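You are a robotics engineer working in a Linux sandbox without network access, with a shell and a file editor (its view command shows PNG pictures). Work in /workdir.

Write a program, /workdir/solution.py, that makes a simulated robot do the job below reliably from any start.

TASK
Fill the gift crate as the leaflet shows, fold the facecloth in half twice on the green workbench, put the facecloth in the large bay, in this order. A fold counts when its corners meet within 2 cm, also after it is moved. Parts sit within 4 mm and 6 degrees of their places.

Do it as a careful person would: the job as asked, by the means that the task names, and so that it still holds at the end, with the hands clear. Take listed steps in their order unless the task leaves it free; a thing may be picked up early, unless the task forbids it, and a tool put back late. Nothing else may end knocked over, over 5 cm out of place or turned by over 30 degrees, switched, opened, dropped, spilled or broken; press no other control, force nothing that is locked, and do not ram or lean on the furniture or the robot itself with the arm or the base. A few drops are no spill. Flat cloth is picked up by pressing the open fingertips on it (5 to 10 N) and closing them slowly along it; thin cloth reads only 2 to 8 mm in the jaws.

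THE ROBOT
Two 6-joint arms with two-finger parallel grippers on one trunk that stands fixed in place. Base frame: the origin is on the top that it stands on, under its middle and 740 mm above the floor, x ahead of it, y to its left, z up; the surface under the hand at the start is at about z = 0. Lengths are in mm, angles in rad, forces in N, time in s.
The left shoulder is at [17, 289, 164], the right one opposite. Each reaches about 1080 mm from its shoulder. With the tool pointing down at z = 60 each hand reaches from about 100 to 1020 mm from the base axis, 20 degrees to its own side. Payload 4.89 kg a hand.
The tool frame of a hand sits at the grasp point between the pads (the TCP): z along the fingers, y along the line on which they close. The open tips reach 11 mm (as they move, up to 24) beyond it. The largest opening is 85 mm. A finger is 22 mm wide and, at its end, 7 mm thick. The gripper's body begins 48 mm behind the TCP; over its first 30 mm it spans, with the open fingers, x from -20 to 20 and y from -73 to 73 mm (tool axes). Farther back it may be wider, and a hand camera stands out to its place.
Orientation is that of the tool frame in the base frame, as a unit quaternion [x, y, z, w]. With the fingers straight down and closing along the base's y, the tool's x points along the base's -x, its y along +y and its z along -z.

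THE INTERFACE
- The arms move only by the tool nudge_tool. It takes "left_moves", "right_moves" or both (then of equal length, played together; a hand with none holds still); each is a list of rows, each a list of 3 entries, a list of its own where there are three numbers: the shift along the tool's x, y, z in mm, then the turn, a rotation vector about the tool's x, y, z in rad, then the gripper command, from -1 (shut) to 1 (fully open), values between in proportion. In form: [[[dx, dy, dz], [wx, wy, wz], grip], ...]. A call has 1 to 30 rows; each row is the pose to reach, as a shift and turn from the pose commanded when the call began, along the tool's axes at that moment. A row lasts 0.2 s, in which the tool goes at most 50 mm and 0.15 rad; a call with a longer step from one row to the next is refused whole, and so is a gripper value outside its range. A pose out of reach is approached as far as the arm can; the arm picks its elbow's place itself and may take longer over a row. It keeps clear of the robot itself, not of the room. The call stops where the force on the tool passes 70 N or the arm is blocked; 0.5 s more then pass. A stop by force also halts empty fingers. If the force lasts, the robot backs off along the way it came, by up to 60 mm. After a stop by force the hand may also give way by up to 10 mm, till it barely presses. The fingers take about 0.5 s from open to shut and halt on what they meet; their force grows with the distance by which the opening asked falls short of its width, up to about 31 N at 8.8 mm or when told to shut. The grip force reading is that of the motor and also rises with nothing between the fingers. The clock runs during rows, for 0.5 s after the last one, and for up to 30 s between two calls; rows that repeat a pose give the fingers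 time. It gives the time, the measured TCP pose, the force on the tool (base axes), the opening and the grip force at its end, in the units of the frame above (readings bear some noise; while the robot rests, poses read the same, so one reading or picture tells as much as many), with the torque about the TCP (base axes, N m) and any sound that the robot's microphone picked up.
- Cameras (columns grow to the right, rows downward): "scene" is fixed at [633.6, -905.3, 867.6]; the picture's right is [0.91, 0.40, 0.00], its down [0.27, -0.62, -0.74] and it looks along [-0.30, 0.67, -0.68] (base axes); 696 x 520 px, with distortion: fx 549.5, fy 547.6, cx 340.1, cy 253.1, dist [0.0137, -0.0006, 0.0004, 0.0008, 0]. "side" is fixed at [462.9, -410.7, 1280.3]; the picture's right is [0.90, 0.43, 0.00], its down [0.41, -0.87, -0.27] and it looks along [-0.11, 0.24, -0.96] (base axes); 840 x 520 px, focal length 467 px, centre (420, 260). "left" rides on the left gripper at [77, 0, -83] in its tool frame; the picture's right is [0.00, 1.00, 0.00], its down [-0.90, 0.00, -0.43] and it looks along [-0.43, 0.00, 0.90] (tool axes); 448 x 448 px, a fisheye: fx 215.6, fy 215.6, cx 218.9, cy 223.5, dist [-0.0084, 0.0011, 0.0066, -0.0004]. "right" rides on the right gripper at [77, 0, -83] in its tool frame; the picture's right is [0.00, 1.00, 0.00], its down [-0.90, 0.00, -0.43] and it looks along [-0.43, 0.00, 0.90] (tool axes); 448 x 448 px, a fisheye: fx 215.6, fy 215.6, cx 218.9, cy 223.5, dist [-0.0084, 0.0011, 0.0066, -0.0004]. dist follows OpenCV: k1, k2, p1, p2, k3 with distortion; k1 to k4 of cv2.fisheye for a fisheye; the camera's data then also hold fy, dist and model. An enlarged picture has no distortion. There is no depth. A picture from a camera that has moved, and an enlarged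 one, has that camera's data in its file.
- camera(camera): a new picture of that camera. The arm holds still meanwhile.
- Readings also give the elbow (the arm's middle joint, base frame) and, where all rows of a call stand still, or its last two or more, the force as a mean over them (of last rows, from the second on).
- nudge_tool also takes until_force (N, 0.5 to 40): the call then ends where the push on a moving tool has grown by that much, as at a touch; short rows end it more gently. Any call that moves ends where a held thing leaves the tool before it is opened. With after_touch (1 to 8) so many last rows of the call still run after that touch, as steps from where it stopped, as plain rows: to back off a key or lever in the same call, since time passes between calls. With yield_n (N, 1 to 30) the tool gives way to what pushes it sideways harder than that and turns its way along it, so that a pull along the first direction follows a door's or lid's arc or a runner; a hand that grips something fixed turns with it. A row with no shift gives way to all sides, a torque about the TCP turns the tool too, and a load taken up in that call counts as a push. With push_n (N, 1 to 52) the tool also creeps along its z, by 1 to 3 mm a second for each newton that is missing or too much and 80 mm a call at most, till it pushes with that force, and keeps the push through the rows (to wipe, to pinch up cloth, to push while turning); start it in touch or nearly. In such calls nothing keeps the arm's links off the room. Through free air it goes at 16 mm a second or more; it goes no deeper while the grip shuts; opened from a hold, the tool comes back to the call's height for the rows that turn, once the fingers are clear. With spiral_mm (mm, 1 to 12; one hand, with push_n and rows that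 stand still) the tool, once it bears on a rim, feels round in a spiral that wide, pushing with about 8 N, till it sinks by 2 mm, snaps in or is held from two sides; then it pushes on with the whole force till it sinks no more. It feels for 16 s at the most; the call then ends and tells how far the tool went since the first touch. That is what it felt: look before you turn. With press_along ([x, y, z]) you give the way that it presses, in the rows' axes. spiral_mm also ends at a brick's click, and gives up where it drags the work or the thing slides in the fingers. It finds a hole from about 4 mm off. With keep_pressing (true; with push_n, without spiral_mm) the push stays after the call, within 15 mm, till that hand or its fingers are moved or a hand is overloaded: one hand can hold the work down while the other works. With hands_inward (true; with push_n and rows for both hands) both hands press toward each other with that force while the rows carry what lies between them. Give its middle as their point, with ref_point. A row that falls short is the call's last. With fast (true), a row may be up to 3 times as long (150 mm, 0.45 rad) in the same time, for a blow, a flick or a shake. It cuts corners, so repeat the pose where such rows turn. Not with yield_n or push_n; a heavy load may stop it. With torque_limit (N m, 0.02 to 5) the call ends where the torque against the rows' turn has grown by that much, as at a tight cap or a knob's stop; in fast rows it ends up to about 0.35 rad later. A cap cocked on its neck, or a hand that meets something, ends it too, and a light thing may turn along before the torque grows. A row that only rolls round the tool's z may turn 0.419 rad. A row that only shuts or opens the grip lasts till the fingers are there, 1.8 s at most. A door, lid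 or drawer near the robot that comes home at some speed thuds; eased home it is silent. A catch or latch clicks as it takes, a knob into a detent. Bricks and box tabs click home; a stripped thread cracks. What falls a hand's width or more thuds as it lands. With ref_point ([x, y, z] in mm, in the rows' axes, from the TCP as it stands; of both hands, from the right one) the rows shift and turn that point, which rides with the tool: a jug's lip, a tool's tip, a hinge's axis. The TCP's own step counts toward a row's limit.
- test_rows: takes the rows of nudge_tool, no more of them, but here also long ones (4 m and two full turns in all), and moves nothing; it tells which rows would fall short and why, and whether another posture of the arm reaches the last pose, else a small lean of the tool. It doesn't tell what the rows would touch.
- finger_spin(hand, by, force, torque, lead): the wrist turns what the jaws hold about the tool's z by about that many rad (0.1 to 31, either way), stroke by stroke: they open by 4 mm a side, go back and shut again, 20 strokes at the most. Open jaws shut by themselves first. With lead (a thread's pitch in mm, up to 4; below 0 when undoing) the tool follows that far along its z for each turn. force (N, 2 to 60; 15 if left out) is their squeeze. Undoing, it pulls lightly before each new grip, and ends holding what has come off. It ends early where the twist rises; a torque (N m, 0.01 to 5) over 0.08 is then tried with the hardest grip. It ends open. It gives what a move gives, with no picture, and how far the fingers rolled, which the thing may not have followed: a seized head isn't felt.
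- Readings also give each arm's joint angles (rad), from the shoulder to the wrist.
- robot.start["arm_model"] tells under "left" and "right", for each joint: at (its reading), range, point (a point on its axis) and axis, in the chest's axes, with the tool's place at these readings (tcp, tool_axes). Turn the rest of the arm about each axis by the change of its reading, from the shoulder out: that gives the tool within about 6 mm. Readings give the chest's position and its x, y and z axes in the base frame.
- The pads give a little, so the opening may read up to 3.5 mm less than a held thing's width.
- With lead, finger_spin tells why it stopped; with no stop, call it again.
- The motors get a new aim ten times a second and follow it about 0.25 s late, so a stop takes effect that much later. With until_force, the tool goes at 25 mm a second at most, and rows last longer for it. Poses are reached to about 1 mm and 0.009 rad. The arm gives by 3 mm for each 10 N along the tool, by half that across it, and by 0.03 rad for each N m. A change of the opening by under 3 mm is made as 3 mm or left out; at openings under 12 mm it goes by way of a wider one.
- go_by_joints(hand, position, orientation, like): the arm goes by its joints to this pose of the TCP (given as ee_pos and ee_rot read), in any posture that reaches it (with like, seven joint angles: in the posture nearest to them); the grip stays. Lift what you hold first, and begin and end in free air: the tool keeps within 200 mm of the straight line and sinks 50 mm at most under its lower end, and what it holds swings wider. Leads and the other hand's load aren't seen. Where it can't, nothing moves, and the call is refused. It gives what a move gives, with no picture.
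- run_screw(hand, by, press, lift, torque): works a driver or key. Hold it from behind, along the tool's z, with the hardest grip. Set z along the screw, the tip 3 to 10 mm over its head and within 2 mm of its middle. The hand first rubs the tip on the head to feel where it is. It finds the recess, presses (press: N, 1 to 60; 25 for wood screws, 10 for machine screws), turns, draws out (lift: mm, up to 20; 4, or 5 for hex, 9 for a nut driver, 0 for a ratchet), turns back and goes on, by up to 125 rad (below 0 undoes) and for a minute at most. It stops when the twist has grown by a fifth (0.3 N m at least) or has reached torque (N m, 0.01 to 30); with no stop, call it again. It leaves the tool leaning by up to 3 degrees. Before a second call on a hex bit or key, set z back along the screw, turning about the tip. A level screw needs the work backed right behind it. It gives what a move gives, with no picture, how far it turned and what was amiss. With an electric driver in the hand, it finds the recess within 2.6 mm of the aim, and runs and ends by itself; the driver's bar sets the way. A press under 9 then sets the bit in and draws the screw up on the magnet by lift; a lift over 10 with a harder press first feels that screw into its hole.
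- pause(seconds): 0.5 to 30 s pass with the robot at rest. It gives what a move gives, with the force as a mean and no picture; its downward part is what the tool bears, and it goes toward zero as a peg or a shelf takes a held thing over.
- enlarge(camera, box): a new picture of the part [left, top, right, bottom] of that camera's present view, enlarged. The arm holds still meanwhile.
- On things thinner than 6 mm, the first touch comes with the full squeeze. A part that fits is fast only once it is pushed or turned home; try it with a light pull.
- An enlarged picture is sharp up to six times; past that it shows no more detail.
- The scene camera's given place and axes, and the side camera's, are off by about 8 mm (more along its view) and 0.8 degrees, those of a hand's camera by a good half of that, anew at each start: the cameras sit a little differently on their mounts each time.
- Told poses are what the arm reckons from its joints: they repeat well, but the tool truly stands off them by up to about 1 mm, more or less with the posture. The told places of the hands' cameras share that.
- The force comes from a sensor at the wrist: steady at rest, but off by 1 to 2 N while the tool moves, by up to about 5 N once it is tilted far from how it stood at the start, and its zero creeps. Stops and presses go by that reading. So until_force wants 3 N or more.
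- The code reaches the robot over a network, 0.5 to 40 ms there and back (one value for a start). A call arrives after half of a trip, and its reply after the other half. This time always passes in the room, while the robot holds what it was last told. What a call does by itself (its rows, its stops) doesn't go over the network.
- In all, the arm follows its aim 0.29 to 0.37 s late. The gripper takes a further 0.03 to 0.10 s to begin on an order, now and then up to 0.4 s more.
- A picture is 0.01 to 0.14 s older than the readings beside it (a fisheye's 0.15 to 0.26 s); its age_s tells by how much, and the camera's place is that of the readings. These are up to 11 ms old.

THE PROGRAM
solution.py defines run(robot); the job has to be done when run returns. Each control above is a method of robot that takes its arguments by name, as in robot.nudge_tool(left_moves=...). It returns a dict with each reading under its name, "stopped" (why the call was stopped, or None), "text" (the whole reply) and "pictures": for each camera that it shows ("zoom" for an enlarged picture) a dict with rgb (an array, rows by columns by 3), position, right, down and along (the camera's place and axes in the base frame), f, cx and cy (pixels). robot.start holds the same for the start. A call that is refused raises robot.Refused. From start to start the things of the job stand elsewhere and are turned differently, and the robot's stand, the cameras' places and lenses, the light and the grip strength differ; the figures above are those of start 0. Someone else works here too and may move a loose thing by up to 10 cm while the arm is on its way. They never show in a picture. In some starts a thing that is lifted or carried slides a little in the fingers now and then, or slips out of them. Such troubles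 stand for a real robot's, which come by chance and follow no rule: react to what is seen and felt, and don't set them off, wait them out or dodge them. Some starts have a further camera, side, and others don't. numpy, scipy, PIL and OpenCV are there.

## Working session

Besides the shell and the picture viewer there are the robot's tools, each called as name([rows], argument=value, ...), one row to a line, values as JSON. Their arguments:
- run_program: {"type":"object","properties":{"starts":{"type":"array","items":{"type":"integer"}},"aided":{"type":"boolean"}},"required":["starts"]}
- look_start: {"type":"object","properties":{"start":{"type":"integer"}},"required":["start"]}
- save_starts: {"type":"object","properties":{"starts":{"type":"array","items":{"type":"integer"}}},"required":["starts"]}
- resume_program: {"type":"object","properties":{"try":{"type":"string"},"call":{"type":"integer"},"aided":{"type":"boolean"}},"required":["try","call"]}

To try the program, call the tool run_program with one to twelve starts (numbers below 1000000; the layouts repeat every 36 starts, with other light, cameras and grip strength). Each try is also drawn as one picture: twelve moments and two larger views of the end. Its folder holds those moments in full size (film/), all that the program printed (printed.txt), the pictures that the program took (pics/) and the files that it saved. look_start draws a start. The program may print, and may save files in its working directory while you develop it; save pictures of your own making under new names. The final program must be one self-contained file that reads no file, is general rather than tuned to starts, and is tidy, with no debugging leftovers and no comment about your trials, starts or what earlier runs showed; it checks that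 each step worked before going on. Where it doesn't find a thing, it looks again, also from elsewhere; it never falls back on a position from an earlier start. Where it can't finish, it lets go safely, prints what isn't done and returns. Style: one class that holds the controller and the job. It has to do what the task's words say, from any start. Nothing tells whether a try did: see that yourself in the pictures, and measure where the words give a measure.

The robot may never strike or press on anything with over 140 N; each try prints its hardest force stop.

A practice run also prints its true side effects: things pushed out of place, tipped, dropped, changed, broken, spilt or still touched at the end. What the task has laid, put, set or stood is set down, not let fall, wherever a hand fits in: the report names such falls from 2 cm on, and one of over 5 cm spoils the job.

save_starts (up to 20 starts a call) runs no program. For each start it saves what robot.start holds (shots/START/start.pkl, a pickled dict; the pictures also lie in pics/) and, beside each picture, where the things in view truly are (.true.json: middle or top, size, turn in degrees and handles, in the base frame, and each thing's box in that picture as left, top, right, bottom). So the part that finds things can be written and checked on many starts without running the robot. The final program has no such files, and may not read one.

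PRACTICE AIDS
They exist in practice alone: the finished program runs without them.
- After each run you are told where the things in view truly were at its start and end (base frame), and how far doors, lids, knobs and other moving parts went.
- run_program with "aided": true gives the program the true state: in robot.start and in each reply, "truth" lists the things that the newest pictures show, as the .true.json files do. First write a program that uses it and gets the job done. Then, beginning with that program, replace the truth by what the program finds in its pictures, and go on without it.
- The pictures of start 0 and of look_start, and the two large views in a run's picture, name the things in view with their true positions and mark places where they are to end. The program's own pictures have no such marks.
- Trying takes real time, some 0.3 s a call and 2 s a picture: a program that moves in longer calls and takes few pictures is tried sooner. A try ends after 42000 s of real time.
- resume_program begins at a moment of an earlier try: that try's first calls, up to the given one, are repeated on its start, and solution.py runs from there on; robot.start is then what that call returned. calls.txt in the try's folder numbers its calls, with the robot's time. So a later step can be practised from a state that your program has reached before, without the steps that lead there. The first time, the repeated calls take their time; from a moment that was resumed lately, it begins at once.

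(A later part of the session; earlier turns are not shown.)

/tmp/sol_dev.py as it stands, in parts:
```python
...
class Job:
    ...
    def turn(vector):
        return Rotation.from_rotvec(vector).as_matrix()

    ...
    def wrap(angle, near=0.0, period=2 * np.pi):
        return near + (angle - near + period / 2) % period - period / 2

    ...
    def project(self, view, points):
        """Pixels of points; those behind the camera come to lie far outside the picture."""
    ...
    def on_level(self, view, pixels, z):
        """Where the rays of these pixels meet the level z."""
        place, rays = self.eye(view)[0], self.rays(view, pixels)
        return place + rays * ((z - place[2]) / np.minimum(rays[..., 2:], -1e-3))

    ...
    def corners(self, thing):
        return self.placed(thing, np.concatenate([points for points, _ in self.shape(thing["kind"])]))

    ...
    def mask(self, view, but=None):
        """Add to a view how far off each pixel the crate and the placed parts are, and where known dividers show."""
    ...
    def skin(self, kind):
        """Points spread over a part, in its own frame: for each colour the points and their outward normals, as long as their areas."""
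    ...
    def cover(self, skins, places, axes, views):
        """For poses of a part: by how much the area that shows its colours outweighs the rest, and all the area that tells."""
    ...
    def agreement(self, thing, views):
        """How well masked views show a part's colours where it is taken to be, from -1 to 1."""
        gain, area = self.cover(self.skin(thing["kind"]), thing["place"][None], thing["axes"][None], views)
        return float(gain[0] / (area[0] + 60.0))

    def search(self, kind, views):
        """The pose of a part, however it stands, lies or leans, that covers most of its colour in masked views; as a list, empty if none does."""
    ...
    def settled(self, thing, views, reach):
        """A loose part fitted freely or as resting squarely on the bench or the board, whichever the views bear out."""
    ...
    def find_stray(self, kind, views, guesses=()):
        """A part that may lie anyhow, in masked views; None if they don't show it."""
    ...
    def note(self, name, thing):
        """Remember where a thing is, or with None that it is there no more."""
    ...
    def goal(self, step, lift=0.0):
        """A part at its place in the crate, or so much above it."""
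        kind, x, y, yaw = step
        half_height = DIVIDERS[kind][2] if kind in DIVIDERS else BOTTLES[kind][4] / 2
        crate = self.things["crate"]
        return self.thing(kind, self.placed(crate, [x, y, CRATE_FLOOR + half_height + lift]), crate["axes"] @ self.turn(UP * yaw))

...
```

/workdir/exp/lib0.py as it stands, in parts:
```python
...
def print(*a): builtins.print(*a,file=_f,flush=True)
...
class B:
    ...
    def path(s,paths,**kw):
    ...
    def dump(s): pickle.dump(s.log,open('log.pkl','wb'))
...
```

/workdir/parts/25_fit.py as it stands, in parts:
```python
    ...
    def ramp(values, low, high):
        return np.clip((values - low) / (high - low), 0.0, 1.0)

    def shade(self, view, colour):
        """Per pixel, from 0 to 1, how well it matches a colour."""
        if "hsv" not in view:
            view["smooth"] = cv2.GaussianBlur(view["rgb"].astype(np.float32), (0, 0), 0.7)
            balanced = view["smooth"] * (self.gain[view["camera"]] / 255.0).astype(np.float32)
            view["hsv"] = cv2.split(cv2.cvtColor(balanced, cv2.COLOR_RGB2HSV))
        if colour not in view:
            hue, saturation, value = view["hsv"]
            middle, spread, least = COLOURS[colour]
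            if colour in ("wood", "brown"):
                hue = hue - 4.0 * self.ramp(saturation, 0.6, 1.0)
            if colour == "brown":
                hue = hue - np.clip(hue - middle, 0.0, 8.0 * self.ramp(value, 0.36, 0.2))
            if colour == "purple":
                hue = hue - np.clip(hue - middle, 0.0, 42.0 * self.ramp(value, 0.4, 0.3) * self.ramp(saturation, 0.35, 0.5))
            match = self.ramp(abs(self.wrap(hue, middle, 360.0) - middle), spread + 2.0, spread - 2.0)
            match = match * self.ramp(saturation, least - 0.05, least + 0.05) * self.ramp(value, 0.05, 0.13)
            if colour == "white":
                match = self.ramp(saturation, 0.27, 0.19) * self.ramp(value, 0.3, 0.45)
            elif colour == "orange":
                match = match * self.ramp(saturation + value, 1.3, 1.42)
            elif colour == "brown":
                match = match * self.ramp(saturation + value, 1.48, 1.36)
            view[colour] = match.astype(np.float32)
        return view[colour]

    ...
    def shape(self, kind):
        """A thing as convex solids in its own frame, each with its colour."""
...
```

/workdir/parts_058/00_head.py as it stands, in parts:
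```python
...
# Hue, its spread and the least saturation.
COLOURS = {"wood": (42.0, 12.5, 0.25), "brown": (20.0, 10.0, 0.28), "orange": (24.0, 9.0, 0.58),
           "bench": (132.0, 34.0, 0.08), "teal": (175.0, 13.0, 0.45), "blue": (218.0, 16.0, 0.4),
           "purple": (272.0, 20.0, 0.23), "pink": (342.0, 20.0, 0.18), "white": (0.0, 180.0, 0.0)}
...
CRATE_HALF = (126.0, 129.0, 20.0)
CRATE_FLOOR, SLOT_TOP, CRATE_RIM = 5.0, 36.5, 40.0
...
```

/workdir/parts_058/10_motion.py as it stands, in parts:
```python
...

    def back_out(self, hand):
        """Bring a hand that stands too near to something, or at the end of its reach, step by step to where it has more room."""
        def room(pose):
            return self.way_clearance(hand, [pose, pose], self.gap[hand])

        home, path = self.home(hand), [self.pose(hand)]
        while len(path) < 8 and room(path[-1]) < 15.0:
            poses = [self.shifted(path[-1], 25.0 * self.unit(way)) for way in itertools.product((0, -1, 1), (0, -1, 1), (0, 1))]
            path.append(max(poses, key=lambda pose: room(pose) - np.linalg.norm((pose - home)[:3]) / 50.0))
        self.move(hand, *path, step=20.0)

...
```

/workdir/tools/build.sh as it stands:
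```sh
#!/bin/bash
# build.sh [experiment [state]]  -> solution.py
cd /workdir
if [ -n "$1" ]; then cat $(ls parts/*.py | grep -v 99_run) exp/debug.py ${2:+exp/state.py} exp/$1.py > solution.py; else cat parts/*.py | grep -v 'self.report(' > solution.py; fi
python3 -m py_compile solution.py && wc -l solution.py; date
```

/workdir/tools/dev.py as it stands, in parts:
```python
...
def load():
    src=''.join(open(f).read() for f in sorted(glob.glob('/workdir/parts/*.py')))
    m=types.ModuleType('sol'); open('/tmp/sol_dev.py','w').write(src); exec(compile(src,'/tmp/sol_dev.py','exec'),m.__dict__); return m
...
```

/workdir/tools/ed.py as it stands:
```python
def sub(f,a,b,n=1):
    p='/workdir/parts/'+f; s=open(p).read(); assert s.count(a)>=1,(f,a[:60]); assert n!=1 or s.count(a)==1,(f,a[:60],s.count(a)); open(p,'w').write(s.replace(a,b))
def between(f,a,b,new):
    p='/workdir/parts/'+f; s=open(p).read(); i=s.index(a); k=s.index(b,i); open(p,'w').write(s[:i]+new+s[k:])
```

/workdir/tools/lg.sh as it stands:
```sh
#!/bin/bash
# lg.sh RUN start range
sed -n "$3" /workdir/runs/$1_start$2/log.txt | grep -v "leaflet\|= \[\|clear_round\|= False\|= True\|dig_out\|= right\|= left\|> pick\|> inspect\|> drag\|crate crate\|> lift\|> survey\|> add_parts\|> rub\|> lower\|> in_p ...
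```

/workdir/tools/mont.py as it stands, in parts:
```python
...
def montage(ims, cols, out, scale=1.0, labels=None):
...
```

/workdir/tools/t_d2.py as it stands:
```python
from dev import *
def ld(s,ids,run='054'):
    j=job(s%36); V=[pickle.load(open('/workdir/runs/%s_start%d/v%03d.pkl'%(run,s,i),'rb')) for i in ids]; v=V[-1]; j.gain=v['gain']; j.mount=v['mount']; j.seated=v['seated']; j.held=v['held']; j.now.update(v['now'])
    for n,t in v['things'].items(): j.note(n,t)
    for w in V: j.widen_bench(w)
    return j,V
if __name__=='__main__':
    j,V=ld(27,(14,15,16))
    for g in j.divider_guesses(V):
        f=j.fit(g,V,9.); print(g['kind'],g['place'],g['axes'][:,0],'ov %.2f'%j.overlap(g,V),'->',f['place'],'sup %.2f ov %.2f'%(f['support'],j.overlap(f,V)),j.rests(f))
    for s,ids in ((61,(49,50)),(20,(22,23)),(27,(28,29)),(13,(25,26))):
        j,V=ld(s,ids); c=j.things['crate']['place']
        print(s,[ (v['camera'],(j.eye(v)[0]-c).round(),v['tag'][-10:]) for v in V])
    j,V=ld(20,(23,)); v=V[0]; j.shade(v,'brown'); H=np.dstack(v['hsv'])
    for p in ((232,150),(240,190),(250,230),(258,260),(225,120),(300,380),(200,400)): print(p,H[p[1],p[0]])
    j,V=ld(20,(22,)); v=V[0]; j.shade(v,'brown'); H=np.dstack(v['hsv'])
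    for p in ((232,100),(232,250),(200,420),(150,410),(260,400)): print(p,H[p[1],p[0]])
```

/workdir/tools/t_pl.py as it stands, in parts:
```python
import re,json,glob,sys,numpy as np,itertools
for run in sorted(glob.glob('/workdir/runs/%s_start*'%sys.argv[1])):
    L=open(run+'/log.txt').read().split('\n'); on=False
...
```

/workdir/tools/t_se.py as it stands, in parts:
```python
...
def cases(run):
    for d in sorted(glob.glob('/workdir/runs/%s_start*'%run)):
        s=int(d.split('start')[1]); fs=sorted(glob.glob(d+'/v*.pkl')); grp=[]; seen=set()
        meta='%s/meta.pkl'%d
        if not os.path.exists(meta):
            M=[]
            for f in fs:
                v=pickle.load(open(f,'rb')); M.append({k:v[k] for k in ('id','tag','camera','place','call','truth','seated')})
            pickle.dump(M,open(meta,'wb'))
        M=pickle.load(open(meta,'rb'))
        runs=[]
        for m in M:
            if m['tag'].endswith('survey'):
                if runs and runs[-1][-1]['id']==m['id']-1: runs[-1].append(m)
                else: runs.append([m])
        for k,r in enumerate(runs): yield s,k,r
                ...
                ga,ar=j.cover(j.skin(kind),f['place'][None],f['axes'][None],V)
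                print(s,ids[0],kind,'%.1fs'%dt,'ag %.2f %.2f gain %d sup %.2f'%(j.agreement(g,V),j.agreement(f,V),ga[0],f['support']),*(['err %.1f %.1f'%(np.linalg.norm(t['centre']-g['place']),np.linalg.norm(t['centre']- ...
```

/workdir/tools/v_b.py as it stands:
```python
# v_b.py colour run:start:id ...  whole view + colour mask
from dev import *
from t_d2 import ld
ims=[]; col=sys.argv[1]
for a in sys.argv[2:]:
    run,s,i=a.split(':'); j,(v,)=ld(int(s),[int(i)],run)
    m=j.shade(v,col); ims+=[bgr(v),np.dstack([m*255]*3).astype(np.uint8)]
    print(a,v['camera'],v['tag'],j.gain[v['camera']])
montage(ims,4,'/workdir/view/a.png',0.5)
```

```bash
cd /workdir; cat parts/20_camera.py; tools/lg.sh 058 0 218,330p
```

```text
    # ------------------------------------------------------------------ cameras

    def lens_in_tool(self, hand):
        """The told place and axes of a hand's camera in its tool frame."""
        place, axes = self.tool(hand)
        view = self.as_view(self.start["pictures"][hand], hand)
        return axes.T @ (view["place"] - place), axes.T @ view["axes"]

    @staticmethod
    def as_view(picture, camera):
        axes = Rotation.from_matrix(np.array([picture["right"], picture["down"], picture["along"]]).T).as_matrix()
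        return {"rgb": np.asarray(picture["rgb"]), "camera": camera, "axes": axes,
                "place": np.array(picture["position"], float), "model": picture.get("model"),
                "f": np.array([picture["f"], picture.get("fy", picture["f"])]),
                "middle": np.array([picture["cx"], picture["cy"]]) - 0.5, "dist": picture.get("dist")}

    def eye(self, view):
        """Place and axes of a view's camera, with what is known of its mount's error."""
        mount = self.mount.get(view["camera"], np.zeros(6))
        return view["place"] + view["axes"] @ mount[:3], view["axes"] @ self.turn(mount[3:])

    def project(self, view, points):
        """Pixels of points; those behind the camera come to lie far outside the picture."""
        place, axes = self.eye(view)
        local = (np.asarray(points, float) - place) @ axes
        depth = np.maximum(local[..., 2:], 1e-3)
        flat = local[..., :2] / depth
        if view["model"] == "fisheye":
            radius = np.maximum(np.linalg.norm(flat, axis=-1, keepdims=True), 1e-9)
            angle = np.arctan(radius)
            flat = flat / radius * angle * np.polyval([*view["dist"][::-1], 1.0], angle**2)
        return np.clip(view["middle"] + view["f"] * flat, -1e4, 1e4)

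    def rays(self, view, pixels):
        flat = (np.asarray(pixels, float) - view["middle"]) / view["f"]
        if view["model"] == "fisheye":
            radius = np.maximum(np.linalg.norm(flat, axis=-1, keepdims=True), 1e-9)
            angle = radius / np.polyval([*view["dist"][::-1], 1.0], radius**2)
            flat = flat / radius * np.tan(np.minimum(angle, 1.5))
        return np.concatenate([flat, np.ones_like(flat[..., :1])], axis=-1) @ self.eye(view)[1].T

    def on_level(self, view, pixels, z):
        """Where the rays of these pixels meet the level z."""
        place, rays = self.eye(view)[0], self.rays(view, pixels)
        return place + rays * ((z - place[2]) / np.minimum(rays[..., 2:], -1e-3))

    @staticmethod
    def sample(image, pixels, outside=0.0):
        """Bilinear values of an image at any array of pixels."""
        flat = np.asarray(pixels, np.float32).reshape(-1, 2)
        padded = np.zeros((-(-len(flat) // 1024) * 1024, 2), np.float32)
        padded[:len(flat)] = flat
        values = cv2.remap(image, padded.reshape(-1, 1024, 2), None, cv2.INTER_LINEAR, borderValue=(outside,) * 4)
        return values.reshape((-1,) + image.shape[2:])[:len(flat)].reshape(np.shape(pixels)[:-1] + image.shape[2:])

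    def look(self, hand, points=None, margin=0.0):
        """A picture of a hand's camera: the whole view, or enlarged to these points and a margin round them."""
        if not self.at_rest:
            # A picture is older than the readings, so the arms have to stand still for a moment before it.
            self.call("pause", seconds=0.5)
        if points is None:
            view = self.as_view(self.call("camera", camera=hand)["pictures"][hand], hand)
        else:
            view = self.as_view(self.call("enlarge", camera=hand, box=self.box_round(hand, points, margin))
                                ["pictures"]["zoom"], hand)
        view["tool"], view["gap"] = self.tool(hand), self.opening(hand)
        return view

    def lens_view(self, hand, place, axes):
        """What is known of a hand camera's view, were the tool to stand there."""
        return dict(self.as_view(self.start["pictures"][hand], hand), place=place + axes @ self.lens[hand][0],
                    axes=axes @ self.lens[hand][1], tool=(place, axes), gap=self.gap[hand])

    def box_round(self, hand, points, margin):
        lens = self.lens_view(hand, *self.tool(hand))
        place, axes = self.eye(lens)
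        around = np.atleast_2d(points)[:, None, :] + margin * np.r_[np.eye(3), -np.eye(3)]
        local = (around.reshape(-1, 3) - place) @ axes
        flat = local[:, :2] / np.maximum(local[:, 2:], 1.0)
        half = np.clip(np.ptp(flat, axis=0).max() / 2, 0.14, 1.1)
        middle = np.clip((flat.min(axis=0) + flat.max(axis=0)) / 2, half - [1.3, 1.5], [1.3, 1.5] - half)
        corners = np.array([[*(middle + half * np.array(signs)), 1.0] for signs in itertools.product((-1, 1), repeat=2)])
        pixels = self.project(lens, place + corners @ axes.T)
        box = [pixels[:2, 0].max(), pixels[::2, 1].max(), pixels[2:, 0].min(), pixels[1::2, 1].min()]
        return [int(np.clip(round(value), 0, lens["rgb"].shape[0])) for value in box]

    def over(self, hand, point, height, yaw=0.0, pitch=0.0):
        """The pose with the camera this high over a point; a pitch turns the camera towards straight down."""
        pose = self.at(point, height, yaw, self.lean_to(-self.heading(yaw), pitch))
        return self.shifted(pose, -self.axes(pose) @ self.lens[hand][0])

    def vantage(self, hand, eyes, points, yaws=None, beside=()):
        """A pose with the camera at one of the eyes that sees the points and keeps clear, also of these poses of the other arm."""
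        points, best = np.atleast_2d(points), (-np.inf, None)
        for rank, eye in enumerate(np.asarray(eyes, float)):
            sight = self.unit(points.mean(axis=0) - eye)
            lean = self.lean_to(sight, np.arccos(-sight[2])) if yaws is None else (0.0, 0.0)
            for yaw in np.arange(0.0, 2 * np.pi, np.pi / 4) if yaws is None else yaws:
                pose = self.at(eye, None, yaw, lean)
                pose = self.unwound(hand, self.shifted(pose, -self.axes(pose) @ self.lens[hand][0]))
                room = self.clearance(hand, pose)
                if room > 5.0:
                    room = min([room] + [self.arms_apart({hand: pose, self.other(hand): other}) - 20.0 for other in beside])
                    seen = self.visible(self.lens_view(hand, pose[:3], self.axes(pose)), points).mean()
                    merit = min(room, 35.0) + 80.0 * seen - 2.0 * abs(pose[5] - self.pose(hand)[5]) - abs(self.twist(hand, pose)) - 3.0 * rank
                    if room > 5.0 and merit > best[0]:
                        best = (merit, pose)
        return best[1]

    def look_from(self, hand, eyes, points, margin, yaws=None):
        """An enlarged view of points from one of the eyes, as a list: empty if the hand can't get to any."""
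        pose = self.vantage(hand, eyes, points, yaws)
        if pose is None:
            return []
        try:
            self.travel(hand, pose, gap=FULL_GAP)
        except RuntimeError:
            return []
        return [self.look(hand, points, margin)]
STOP 341   [437.5, -115.5, 73.4, -0.5, -0.04, 0.08] [-0.3, 1.4, 0.3]
DROP short [434, -82.2, 134.6] rel flat
!! scripted
v93 0short@[431.5, -130.8, 32.8] z[-0.883, 0.356, 0.304] yaw51.5 sup0.29 TRUE [437, -129, 45] yaw 1 tilt 43
!! short divider is no longer where it was seen
v99 0short@[431.5, -130.4, 35.7] z[-0.911, 0.254, 0.324] yaw56.1 sup0.34 TRUE [437, -129, 45] yaw 1 tilt 43
!! short divider is no longer where it was seen
v105 0short@[431.2, -130.2, 39.8] z[-0.826, 0.487, 0.285] yaw51.4 sup0.26 TRUE [437, -129, 45] yaw 1 tilt 43
v108 0short@[432, -131.1, 35.9] z[-0.875, 0.48, 0.064] yaw59 sup0.00 TRUE [437, -129, 45] yaw 1 tilt 43
v109 0short@[427.6, -126.9, 10] z[-0.835, 0.55, -0] yaw56.6 sup0.10 TRUE [440, -144, 23] yaw 5 tilt 0
> take call 406 right [441.65, -105.54, 22.46, -0.46, 0.3, 0.99]
STOP 408   [451.7, -91.4, 50.7, -0.46, 0.3, 0.99] [0, 1.2, -0.7]
!! fingers met something on their way to the short divider
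v112 0short@[432, -131.2, 36.2] z[-0.897, 0.406, 0.172] yaw59 sup0.00 TRUE [437, -129, 45] yaw 1 tilt 43
v112 0short@[450, -129.7, 36.2] z[-0.897, 0.406, 0.172] yaw59 sup0.00 TRUE [439, -131, 45] yaw 6 tilt 43
v115 0short@[433.1, -129.6, 34.2] z[-0.851, 0.469, 0.235] yaw50.3 sup0.00 TRUE [439, -131, 45] yaw 5 tilt 43
v115 0short@[430.2, -93.7, 34.2] z[-0.851, 0.469, 0.235] yaw50.3 sup0.00 TRUE [435, -98, 44] yaw 0 tilt 46
v118 0short@[427.9, -99.7, 10] z[0.022, -1, 0] yaw-178.7 sup0.18 TRUE [437, -110, 23] yaw 0 tilt 1
STOP 450   [428.4, -99.7, 58.9, 0, 0, 0.08] [0, -0.2, 0.2]
v118 0short@[426.4, -81.8, 10] z[0.022, -1, 0] yaw-178.7 sup0.18 TRUE [436, -86, 7] yaw 1 tilt 90
v121 0short@[426.6, -85.1, 8.4] z[0.002, -1, -0.01] yaw-179.9 sup0.48 TRUE [436, -86, 7] yaw 1 tilt 90
v122 0short@[427.1, -85.2, 8.4] z[0.004, -1, -0.014] yaw-179.8 sup0.50 TRUE [436, -86, 7] yaw 1 tilt 90
> take call 464 right [438.06, -85.41, 29.52, 0.01, -0, 0]
STOP 466   [438.3, -85.6, 25.7, 0.01, 0, 0.01] [-0.2, -0.7, 0.6]
shut [438.4, -85.4, 27.6, 0.01, -0, 0] 42.8 [-0.7, -0.4, 2.8]
!! fingers did not get the short divider
v125 0short@[430.3, -84.6, 6.1] z[-1, 0.009, 0] yaw-90.5 sup0.35 TRUE [437, -82, 7] yaw 0 tilt 90
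STOP 483   [430.5, -84.1, 32.7, 0, -0, 0.09] [-0.1, 0.2, 0.3]
v125 0short@[428.8, -66.7, 6.1] z[-1, 0.009, 0] yaw-90.5 sup0.35 TRUE [437, -75, 7] yaw 0 tilt 90
v128 0short@[430.3, -82.2, 7.1] z[-0.69, -0.713, 0.129] yaw135.7 sup0.00 TRUE [437, -75, 7] yaw 0 tilt 90
v128 2short@[438.9, -142.5, 22.6] z[-0, -0.001, 1] yaw4.7 sup0.00 TRUE [437, -101, 23] yaw -1 tilt 0
!! short divider is no longer where it was seen
v132 2short@[517.6, -74.1, 9.1] z[-0.977, 0.037, -0.211] yaw87.5 sup0.74 TRUE [524, -81, 7] yaw -2 tilt 90
!! short divider is no longer where it was seen
v138 0short@[522.6, -79.9, 6.1] z[-0.037, -0.999, 0] yaw-2.1 sup0.98 TRUE [524, -81, 7] yaw -2 tilt 90
v138 1short@[431.4, -78.7, 10] z[1, -0.029, -0] yaw88.4 sup0.66 TRUE [437, -75, 7] yaw 0 tilt 90
```

```bash
cd /workdir/tools; python3 - <<'EOF'
from ed import *
between('25_fit.py', '    def shade(self, view, colour):', '            if colour == "white":', '''    def in_crate(self, view):
        """Per pixel, from 0 to 1, whether it looks into the crate."""
        size = view["rgb"].shape[1::-1]
        if "crate" not in self.things:
            return np.zeros(size[::-1])
        crate, pixels = self.things["crate"], np.stack(np.meshgrid(*(np.arange(1.5, side, 4.0) for side in size)), axis=-1)
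        local = (self.on_level(view, pixels, CRATE_RIM) - crate["place"]) @ crate["axes"]
        return cv2.resize(np.all(np.abs(local[..., :2]) < CRATE_HALF[:2], axis=-1).astype(np.float32), size)

    def shade(self, view, colour):
        """Per pixel, from 0 to 1, how well it matches a colour."""
        if "hsv" not in view:
            view["smooth"] = cv2.GaussianBlur(view["rgb"].astype(np.float32), (0, 0), 0.7)
            balanced = view["smooth"] * (self.gain[view["camera"]] / 255.0).astype(np.float32)
            view["hsv"] = cv2.split(cv2.cvtColor(balanced, cv2.COLOR_RGB2HSV))
        if colour not in view:
            (hue, saturation, value), warm = view["hsv"], self.in_crate(view)
            middle, spread, least = COLOURS[colour]
            off = self.wrap(hue, middle, 360.0) - middle
            if colour in ("wood", "brown"):
                off = off - 5.0 * self.ramp(saturation, 0.55, 0.92)
            # Light from the wood in the crate, and from the bench outside it, draws the hue of what lies in the shade.
            dark = self.ramp(value, 0.4, 0.28) * self.ramp(saturation, 0.3, 0.45)
            drawn = 8.0 * dark * (1.0 - warm) if colour == "brown" else warm * {"teal": -14.0, "blue": 10.0, "purple": 12.0 + 30.0 * dark, "pink": 6.0}.get(colour, 0.0)
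            off = off - np.clip(off, np.minimum(drawn, 0.0), np.maximum(drawn, 0.0))
            match = self.ramp(abs(off), spread + 1.5, spread - 1.5)
            match = match * self.ramp(saturation, least - 0.05, least + 0.05) * self.ramp(value, 0.05, 0.13)
''')
sub('00_head.py','"brown": (20.0, 10.0, 0.28)','"brown": (20.0, 9.6, 0.28)')
EOF
sed -n 14,58p ../parts/25_fit.py; ./build.sh; python3 v_b.py brown 058:10:61 058:10:58 058:0:106 058:0:107 058:0:119 058:0:120
```

```text
        return np.clip((values - low) / (high - low), 0.0, 1.0)

    def in_crate(self, view):
        """Per pixel, from 0 to 1, whether it looks into the crate."""
        size = view["rgb"].shape[1::-1]
        if "crate" not in self.things:
            return np.zeros(size[::-1])
        crate, pixels = self.things["crate"], np.stack(np.meshgrid(*(np.arange(1.5, side, 4.0) for side in size)), axis=-1)
        local = (self.on_level(view, pixels, CRATE_RIM) - crate["place"]) @ crate["axes"]
        return cv2.resize(np.all(np.abs(local[..., :2]) < CRATE_HALF[:2], axis=-1).astype(np.float32), size)

    def shade(self, view, colour):
        """Per pixel, from 0 to 1, how well it matches a colour."""
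        if "hsv" not in view:
            view["smooth"] = cv2.GaussianBlur(view["rgb"].astype(np.float32), (0, 0), 0.7)
            balanced = view["smooth"] * (self.gain[view["camera"]] / 255.0).astype(np.float32)
            view["hsv"] = cv2.split(cv2.cvtColor(balanced, cv2.COLOR_RGB2HSV))
        if colour not in view:
            (hue, saturation, value), warm = view["hsv"], self.in_crate(view)
            middle, spread, least = COLOURS[colour]
            off = self.wrap(hue, middle, 360.0) - middle
            if colour in ("wood", "brown"):
                off = off - 5.0 * self.ramp(saturation, 0.55, 0.92)
            # Light from the wood in the crate, and from the bench outside it, draws the hue of what lies in the shade.
            dark = self.ramp(value, 0.4, 0.28) * self.ramp(saturation, 0.3, 0.45)
            drawn = 8.0 * dark * (1.0 - warm) if colour == "brown" else warm * {"teal": -14.0, "blue": 10.0, "purple": 12.0 + 30.0 * dark, "pink": 6.0}.get(colour, 0.0)
            off = off - np.clip(off, np.minimum(drawn, 0.0), np.maximum(drawn, 0.0))
            match = self.ramp(abs(off), spread + 1.5, spread - 1.5)
            match = match * self.ramp(saturation, least - 0.05, least + 0.05) * self.ramp(value, 0.05, 0.13)
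            if colour == "white":
                match = self.ramp(saturation, 0.27, 0.19) * self.ramp(value, 0.3, 0.45)
            elif colour == "orange":
                match = match * self.ramp(saturation + value, 1.3, 1.42)
            elif colour == "brown":
                match = match * self.ramp(saturation + value, 1.48, 1.36)
            view[colour] = match.astype(np.float32)
        return view[colour]

    # ------------------------------------------------------------------ fitting shapes to pictures

    @staticmethod
    def box(half, middle=(0.0, 0.0, 0.0)):
        return np.array(list(itertools.product((-1.0, 1.0), repeat=3))) * half + middle

    @staticmethod
2653 solution.py
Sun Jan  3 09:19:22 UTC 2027
058:10:61 right fill/in_place [1.08 1.   0.97]
058:10:58 left fill/seat [1.07 1.   0.97]
058:0:106 right fill/pick/inspect [1.05 1.   0.97]
058:0:107 right fill/pick/inspect [1.05 1.   0.97]
058:0:119 right fill/pick/inspect [1.05 1.   0.97]
058:0:120 right fill/pick/inspect [1.05 1.   0.97]
```

View /workdir/view/a.png

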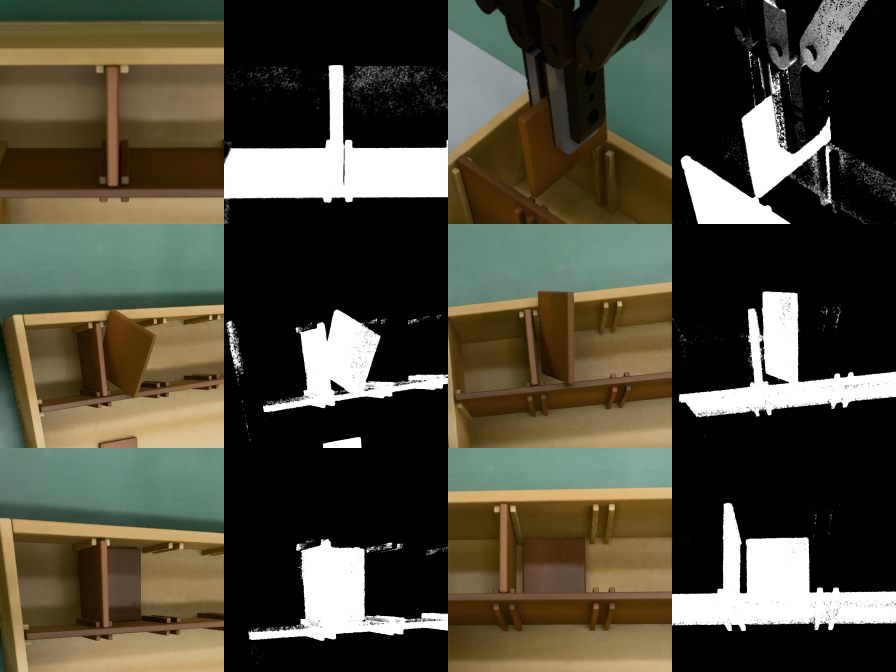

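```bash
cd /workdir/tools; cat > /tmp/q.py <<'EOF'
import sys,pickle,glob,numpy as np
for s in range(12):
    o=[]
    for f in sorted(glob.glob('/workdir/runs/058_start%d/v*.pkl'%s)):
        v=pickle.load(open(f,'rb'))
        if v['tag'].endswith('inspect'):
            T=v['truth']['things'] if isinstance(v['truth'],dict) else v['truth']
            for t in T:
                if 'crate' in t['name']:
                    e=np.linalg.norm((t['centre']-v['things']['crate']['place'])[:2])
                    if e>3 and (not o or abs(o[-1][1]-e)>2): o.append((v['id'],round(e)))
    print(s,o)
EOF
python3 /tmp/q.py; ./lg.sh 058 4 287,470p 130 | grep -v "^carried\|^shut"
```

```text
0 [(44, 33), (52, 19), (116, 25), (123, 28), (126, 31), (142, 6), (166, 10), (169, 13)]
1 []
2 []
3 []
4 [(96, 5), (154, 7), (161, 11), (164, 15), (279, 6)]
5 [(52, 4)]
6 []
7 [(43, 4), (190, 26), (208, 31), (222, 45), (229, 53), (254, 9), (265, 6), (268, 18), (271, 46)]
8 [(188, 4)]
9 []
10 [(194, 6)]
11 []
DROP short [454.3, 132.9, 83.2] rel [-98.76, 76.33, 83.24]
!! right arm was stopped: scripted
v124 0short@[450, 147.2, 16.6] z[0.064, -0.998, -0.017] yaw3.8 sup0.55 TRUE [455, 148, 20] yaw 5 tilt 90
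v127 0short@[453, 147.8, 6] z[0.148, -0.989, -0] yaw8.5 sup0.26 TRUE [455, 148, 20] yaw 5 tilt 90
v127 1short@[454.6, 81.6, 22.9] z[0.001, -0, 1] yaw-1.6 sup0.00 TRUE [455, 83, 23] yaw -2 tilt 180
v128 1short@[454.7, 81.6, 22] z[-0, -0, 1] yaw-1 sup0.50 TRUE [455, 83, 23] yaw -2 tilt 180
v129 1short@[454.7, 81.8, 22] z[0, -0, 1] yaw-0.6 sup0.60 TRUE [455, 83, 23] yaw -2 tilt 180
> take call 479 left [454.66, 81.81, 42, 0, 0, -0.01]
> set_down call 485 left
STOP 488   [560.5, 53.9, 42.3, -0, -0.01, -0.01] [-0.2, -0.2, 0.8]
v129 1short@[560.7, 53.9, 22.1] z[0, 0.002, 1] yaw-0.5 sup0.00 TRUE [561, 54, 23] yaw 0 tilt 180
v132 0short@[452.7, 147.4, 6] z[0.15, -0.989, 0] yaw-171.3 sup0.25 TRUE [455, 148, 20] yaw 5 tilt 90
v132 2short@[453.2, 31.6, 22.9] z[0.001, -0, 1] yaw-1.6 sup0.00 TRUE [453, 33, 23] yaw 178 tilt 0
v133 2short@[454.1, 31.5, 26] z[-0, -0, 1] yaw-0.5 sup0.67 TRUE [453, 33, 23] yaw 178 tilt 0
v134 2short@[453.6, 31.7, 22] z[0, -0, 1] yaw-0.3 sup0.73 TRUE [453, 33, 23] yaw 178 tilt 0
> take call 505 left [453.6, 31.69, 42, 0, 0, -0.01]
> set_down call 511 left
STOP 514   [559.3, -11.6, 41.2, -0.01, -0, 1.6] [-1, -0.5, 0.9]
v134 2short@[559.3, -11.3, 21.8] z[-0.003, 0.002, 1] yaw91.5 sup0.00 TRUE [559, -11, 23] yaw -88 tilt 0
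v137 0short@[452.3, 147.3, 11.2] z[-0.015, -1, 0.005] yaw179.1 sup0.31 TRUE [454, 147, 20] yaw 5 tilt 90
STOP 528   [453.2, 147.5, 55.1, -0, -0, -0.03] [-0.2, -0.3, 1.1]
v137 0short@[451.3, 111.3, 11.2] z[-0.015, -1, 0.005] yaw179.1 sup0.31 TRUE [452, 144, 19] yaw 1 tilt 90
v140 0short@[450.8, 145.1, 6] z[-0.016, 1, 0] yaw0.9 sup0.38 TRUE [452, 144, 19] yaw 1 tilt 90
STOP 542   [451.7, 144.3, 53.6, -0, -0.01, -0.03] [-0.1, -0.3, 1.2]
v140 0short@[463.1, 132.1, 6] z[-0.016, 1, 0] yaw0.9 sup0.38 TRUE [454, 144, 19] yaw 1 tilt 90
v143 0short@[452.4, 143.8, 6] z[0, -1, 0] yaw-180 sup0.28 TRUE [454, 144, 19] yaw 1 tilt 90
STOP 556   [452.7, 144, 54.8, -0, 0.01, -0.03] [-0.2, -0.6, 1.2]
v143 0short@[451.9, 125.8, 6] z[0, -1, 0] yaw-180 sup0.28 TRUE [452, 139, 20] yaw 4 tilt 93
v146 0short@[449.9, 139.1, 10] z[0.05, -0.999, 0] yaw-177.1 sup0.42 TRUE [451, 140, 19] yaw 3 tilt 90
v147 0short@[449.8, 139.1, 10] z[0.038, -0.999, -0] yaw-177.8 sup0.38 TRUE [451, 140, 19] yaw 3 tilt 90
> take call 570 left [449.8, 139.05, 31.3, 0, -0, 0.04]
STOP 572   [449.8, 139.5, 60.6, 0, 0, 0.04] [-0.2, -0.7, 0.7]
!! fingers met something on their way to the short divider
v150 0short@[450.1, 138.1, 2] z[0.02, -1, 0] yaw-178.9 sup0.42 TRUE [451, 140, 19] yaw 3 tilt 90
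STOP 586   [450.7, 138.2, 54.5, -0, -0, -0.03] [0.4, -0.8, 0.9]
v150 0short@[462.5, 125, 2] z[0.02, -1, 0] yaw-178.9 sup0.42 TRUE [453, 139, 19] yaw 1 tilt 91
v153 0short@[452, 140.5, 4.5] z[0.012, -1, -0] yaw-179.3 sup0.37 TRUE [453, 140, 19] yaw 1 tilt 90
STOP 600   [452.4, 140.4, 54.3, 0, 0, -0.02] [-0.5, -0.8, 0.6]
v153 0short@[451.5, 122.5, 4.4] z[0.012, -1, -0] yaw-179.3 sup0.37 TRUE [450, 135, 20] yaw 4 tilt 93
v156 0short@[449, 134.8, 6] z[0.073, -0.997, 0] yaw-175.8 sup0.41 TRUE [450, 135, 19] yaw 3 tilt 90
v157 0short@[449.3, 135.2, 2] z[0.072, -0.997, -0] yaw-175.9 sup0.35 TRUE [450, 135, 19] yaw 3 tilt 90
> take call 614 left [460.22, 135.96, 23.34, 0, -0, 0.07]
STOP 616   [460.4, 136.1, 60.2, -0, 0, 0.08] [-1, -0.5, 0.5]
!! fingers met something on their way to the short divider
v160 0short@[449, 134.6, 6] z[0.099, -0.995, 0] yaw-174.3 sup0.46 TRUE [450, 135, 19] yaw 3 tilt 90
STOP 630   [449.4, 135.1, 54.6, 0, -0, -0.03] [-1.1, -0.8, 0.5]
v160 0short@[448.5, 116.6, 6] z[0.099, -0.995, 0] yaw-174.3 sup0.46 TRUE [447, 131, 20] yaw 7 tilt 94
v163 0short@[449.1, 134.6, 10] z[0.999, 0.041, -0] yaw-87.6 sup0.29 TRUE [447, 131, 20] yaw 5 tilt 90
STOP 644   [450.2, 134.6, 52, -0, -0, -0.02] [-0.1, -0.7, 1]
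v163 0short@[448.6, 116.6, 10] z[0.999, 0.041, -0] yaw-87.6 sup0.29 TRUE [443, 125, 20] yaw 8 tilt 91
v166 0short@[440.4, 124.7, 10] z[0.987, -0.162, -0] yaw-99.3 sup0.18 TRUE [442, 125, 20] yaw 8 tilt 90
v167 0short@[446.4, 120.2, 2] z[0.99, 0.144, -0] yaw-81.7 sup0.27 TRUE [442, 125, 20] yaw 8 tilt 90
> take call 658 left [464.21, 122.79, 22.35, 0, -0, 0.14]
STOP 660   [464.4, 122.5, 60, -0, -0, 0.15] [-1.2, -0.5, 0.2]
!! fingers met something on their way to the short divider
v170 0short@[440.5, 126.8, 6] z[0.983, -0.183, -0] yaw-100.5 sup0.20 TRUE [442, 125, 20] yaw 8 tilt 90
v171 0short@[445.9, 121.3, 3.5] z[0.993, 0.117, -0.025] yaw-83.3 sup0.27 TRUE [442, 125, 20] yaw 8 tilt 90
> take call 674 left [464.23, 123.43, 23.43, -0, 0.02, 0.12]
STOP 676   [464.6, 123, 60.5, 0, 0.02, 0.11] [-1.5, -0.1, 0.6]
!! fingers met something on their way to the short divider
v174 0short@[444.8, 129, 6] z[0.994, 0.113, 0] yaw-83.5 sup0.31 TRUE [442, 125, 20] yaw 8 tilt 90
v174 3short@[451.8, -18.4, 22.9] z[0.001, -0, 1] yaw-1.6 sup0.00 TRUE [448, -38, 23] yaw 2 tilt 0
```

```bash
cd /workdir/tools; cat > t_in.py <<'EOF'
# t_in.py RUN part: offline check of find_stray on logged inspect views
from t_d2 import *
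import glob,os,time
def TT(v): return v['truth']['things'] if isinstance(v['truth'],dict) else v['truth']
def cases(run):
    for d in sorted(glob.glob('/workdir/runs/%s_start*'%run)):
        s=int(d.split('start')[1]); meta=d+'/meta.pkl'
        if not os.path.exists(meta): pickle.dump([{k:v[k] for k in ('id','tag','camera','place','call','truth','seated')} for v in (pickle.load(open(f,'rb')) for f in sorted(glob.glob(d+'/v*.pkl')))],open(meta,'wb'))
        M=pickle.load(open(meta,'rb')); seen=[]; L=[l.split() for l in open(d+'/log.txt') if l.lstrip().startswith('>') and 'back_out' not in l]
        for w,nx in zip(L,L[1:]):
            if w[1]!='inspect': continue
            ids=[m['id'] for m in M if int(w[3])<m['call']<=int(nx[3]) and m['tag'].endswith('inspect')]
            if ids: yield s,ids,w[6]+' '+w[7],seen
def load(run,s,ids,name):
    j,V=ld(s,ids,run); j.bench=np.array([[-100,-700],[800,-700],[800,600],[-100,600]],np.float32); T0=j.things[name]
    V=[v for v in V if v['f'][0]>max(x['f'][0] for x in V)*.62]
    for t in TT(V[-1]):
        C=j.things['crate']
        if 'crate' in t['name'] and np.linalg.norm((t['centre']-C['place'])[:2])>2.5: j.note('crate',dict(C,place=np.array([*t['centre'][:2],0.]),axes=j.turn([0,0,np.radians(t['yaw']-90)])))
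    ts=[t for v in V for t in TT(v) if t['name'].startswith(T0['kind']) and all(np.linalg.norm(j.goal(st)['place']-t['centre'])>4 for st in j.seated)]
    t=min(ts,key=lambda t:np.linalg.norm(t['centre']-T0['place']),default=None)
    return j,[j.mask(v,name) for v in V],T0,t
if __name__=='__main__':
    run=sys.argv[1]
    for s,ids,name,seen in cases(run):
        if s%2!=int(sys.argv[2]): continue
        j,V,T0,t=load(run,s,ids,name)
        if t is None or any(np.linalg.norm(np.subtract(t['centre'],c))<3 for c in seen): continue
        seen.append(t['centre']); f=j.find_stray(T0['kind'],V,[T0]); C=j.things['crate']
        print(s,ids[0],name,'rel',((t['centre']-C['place'])@C['axes']).round().astype(int).tolist(),t['tilt'],*(['err %.1f'%np.linalg.norm(t['centre']-f['place']),(f['place']-t['centre']).round(),'ag %.2f sup %.2f'%(j.agreement(f,V),f['support'])] if f else ['err 99 NONE']),flush=True)
EOF
(OMP_NUM_THREADS=1 python3 t_in.py 058 0 > /tmp/i0.txt 2>&1 &  OMP_NUM_THREADS=1 python3 t_in.py 058 1 > /tmp/i1.txt 2>&1; wait); cat /tmp/i0.txt /tmp/i1.txt | wc -l; cat /tmp/i0.txt /tmp/i1.txt | awk '{for(i=1;i<NF;i++) if($i=="err" && $(i+1)>2.8) print}'
```

```text
163
0 44 short 1 rel [-103, -71, 24] 90 err 16.7 [ -9.   0. -14.] ag 0.70 sup 0.34
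0 94 short 0 rel [-98, -61, 45] 43 err 4.6 [-1. -4. -2.] ag 0.73 sup 0.42
0 116 short 0 rel [-99, -61, 44] 48 err 8.8 [-1.  1.  9.] ag 0.64 sup 0.36
0 130 short 2 rel [-97, -74, 23] 0 err 87.6 [ 81.  28. -17.] ag 0.67 sup 0.65
0 142 short 1 rel [-97, -49, 7] 90 err 6.3 [-4. -4.  3.] ag 0.83 sup 0.48
0 163 short 1 rel [-96, -49, 7] 90 err 6.7 [-6.  1.  1.] ag 0.87 sup 0.63
0 166 short 1 rel [-96, -47, 7] 90 err 7.4 [-6. -4.  1.] ag 0.84 sup 0.49
0 169 short 1 rel [-96, -49, 7] 90 err 7.2 [-6. -4.  1.] ag 0.83 sup 0.47
2 92 short 0 rel [-97, 27, 23] 0 err 3.7 [ 3. -2. -1.] ag 0.82 sup 0.74
4 125 short 0 rel [-98, 91, 20] 90 err 3.0 [-1. -1. -3.] ag 0.89 sup 0.51
4 138 short 0 rel [-96, 92, 19] 90 err 9.6 [-3.  1. -9.] ag 0.80 sup 0.32
4 154 short 0 rel [-98, 88, 19] 90 err 3.9 [-2. -0. -3.] ag 0.90 sup 0.52
4 161 short 0 rel [-97, 89, 20] 90 err 5.3 [-3. -1. -4.] ag 0.89 sup 0.49
4 176 short 3 rel [-98, -76, 23] 0 err 3.4 [ 3. -1.  1.] ag 0.81 sup 0.83
4 241 short 0 rel [-98, 88, 20] 90 err 11.1 [ -5.  -0. -10.] ag 0.79 sup 0.36
4 279 short 0 rel [-99, 87, 20] 90 err 3.2 [-2. -1. -3.] ag 0.87 sup 0.50
4 292 short 1 rel [10, -66, 23] 0 err 99 NONE
6 107 short 0 rel [19, -37, 29] 90 err 6.8 [-3. -4.  5.] ag 0.77 sup 0.69
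8 105 short 1 rel [-100, -60, 47] 38 err 7.2 [ 0. -1. -7.] ag 0.75 sup 0.79
5 52 short 1 rel [-97, -108, 47] 43 err 3.9 [-2. -3. -1.] ag 0.77 sup 0.44
5 95 short 3 rel [-96, -75, 23] 0 err 2.9 [ 2. -1.  2.] ag 0.85 sup 0.73
5 155 short 3 rel [-96, -74, 23] 0 err 3.2 [ 1. -0.  3.] ag 0.82 sup 0.66
5 225 short 0 rel [-97, 67, 20] 90 err 14.9 [  5.  -1. -14.] ag 0.74 sup 0.49
7 43 short 0 rel [-97, -109, 46] 44 err 3.8 [-2. -1.  3.] ag 0.66 sup 0.44
7 174 short 3 rel [-98, -76, 23] 0 err 3.9 [ 2. -0.  3.] ag 0.60 sup 0.54
7 178 short 3 rel [-96, -69, 46] 41 err 17.9 [ -7.  -6. -16.] ag 0.58 sup 0.32
7 190 short 1 rel [-97, -100, 7] 90 err 7.3 [-5.  5.  3.] ag 0.76 sup 0.46
7 198 short 1 rel [-96, -101, 7] 90 err 32.2 [ 0. 12. 30.] ag 0.86 sup 0.32
7 204 short 1 rel [-139, -104, 18] 180 err 38.4 [37.  5. -8.] ag 0.72 sup 0.55
7 208 short 1 rel [-97, -99, 7] 90 err 6.9 [-4.  5.  3.] ag 0.75 sup 0.47
7 211 short 1 rel [-97, -74, 23] 0 err 77.8 [-64. -39. -20.] ag 0.80 sup 0.94
7 222 short 1 rel [-96, -75, 23] 0 err 30.0 [ -6. -24. -17.] ag 0.88 sup 0.19
7 226 short 3 rel [-96, -99, 7] 90 err 99 NONE
7 229 short 3 rel [-97, -75, 23] 0 err 61.7 [-50. -30. -21.] ag 0.81 sup 0.17
7 262 short 3 rel [-97, -78, 24] 0 err 25.4 [ -7. -21. -13.] ag 0.84 sup 0.54
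7 265 short 3 rel [-95, -99, 7] 90 err 7.8 [1. 7. 3.] ag 0.87 sup 0.36
7 268 short 3 rel [-97, -98, 7] 90 err 5.9 [ 0.  3. -5.] ag 0.86 sup 0.43
7 271 short 3 rel [-98, -99, 7] 90 err 5.0 [-1.  5.  0.] ag 0.82 sup 0.51
7 278 short 3 rel [-97, -75, 23] 0 err 25.8 [ -9. -18. -16.] ag 0.84 sup 0.46
7 310 short 3 rel [-88, -59, 7] 90 err 6.5 [ 4. -5.  0.] ag 0.77 sup 0.43
9 202 purple 0 rel [-7, 50, 33] 0 err 99 NONE
```

```bash
cd /workdir/tools; cat > v_in.py <<'EOF'
from t_in import *
ims=[]
for a in sys.argv[2:]:
    s,i=map(int,a.split(':'))
    for s2,ids,name,_ in cases(sys.argv[1]):
        if s2==s and ids[0]==i:
            j,V,T0,t=load(sys.argv[1],s,ids,name); g=j.search(T0['kind'],V); c=g+[j.settled(x,V,5.) for x in g+[T0]]
            print(a,t['centre'],[(x['place'].round().tolist(),round(j.agreement(x,V),2),round(float(x['support']),2),int(j.cover(j.skin(x['kind']),x['place'][None],x['axes'][None],V)[0][0])) for x in c])
            for v in V:
                im=bgr(v).copy()
                for x,col in zip(c,((0,255,0),(255,255,0),(0,0,255))): cv2.polylines(im,[cv2.convexHull(j.project(v,j.corners(x)).astype(np.int32))],True,col,1)
                ims.append(im[90:358,90:358])
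montage(ims,3,'/workdir/view/a.png',0.9)
EOF
python3 v_in.py 058 4:138 5:225 0:163
```

```text
4:138 [452.0, 144.0, 19.0] [([448.0, 144.0, 15.0], 0.87, 0.0, 1237), ([449.0, 145.0, 10.0], 0.8, 0.32, 1108), ([452.0, 116.0, 6.0], -0.38, 0.09, -469)]
5:225 [468.0, 74.0, 20.0] [([471.0, 72.0, 15.0], 0.82, 0.0, 1047), ([473.0, 73.0, 6.0], 0.74, 0.49, 817), ([469.0, 77.0, 6.0], 0.36, 0.4, 464)]
0:163 [435.0, -101.0, 7.0] [([428.0, -101.0, 8.0], 0.88, 0.0, 1238), ([429.0, -100.0, 8.0], 0.87, 0.63, 1201), ([430.0, -95.0, 8.0], 0.66, 0.29, 943)]
```

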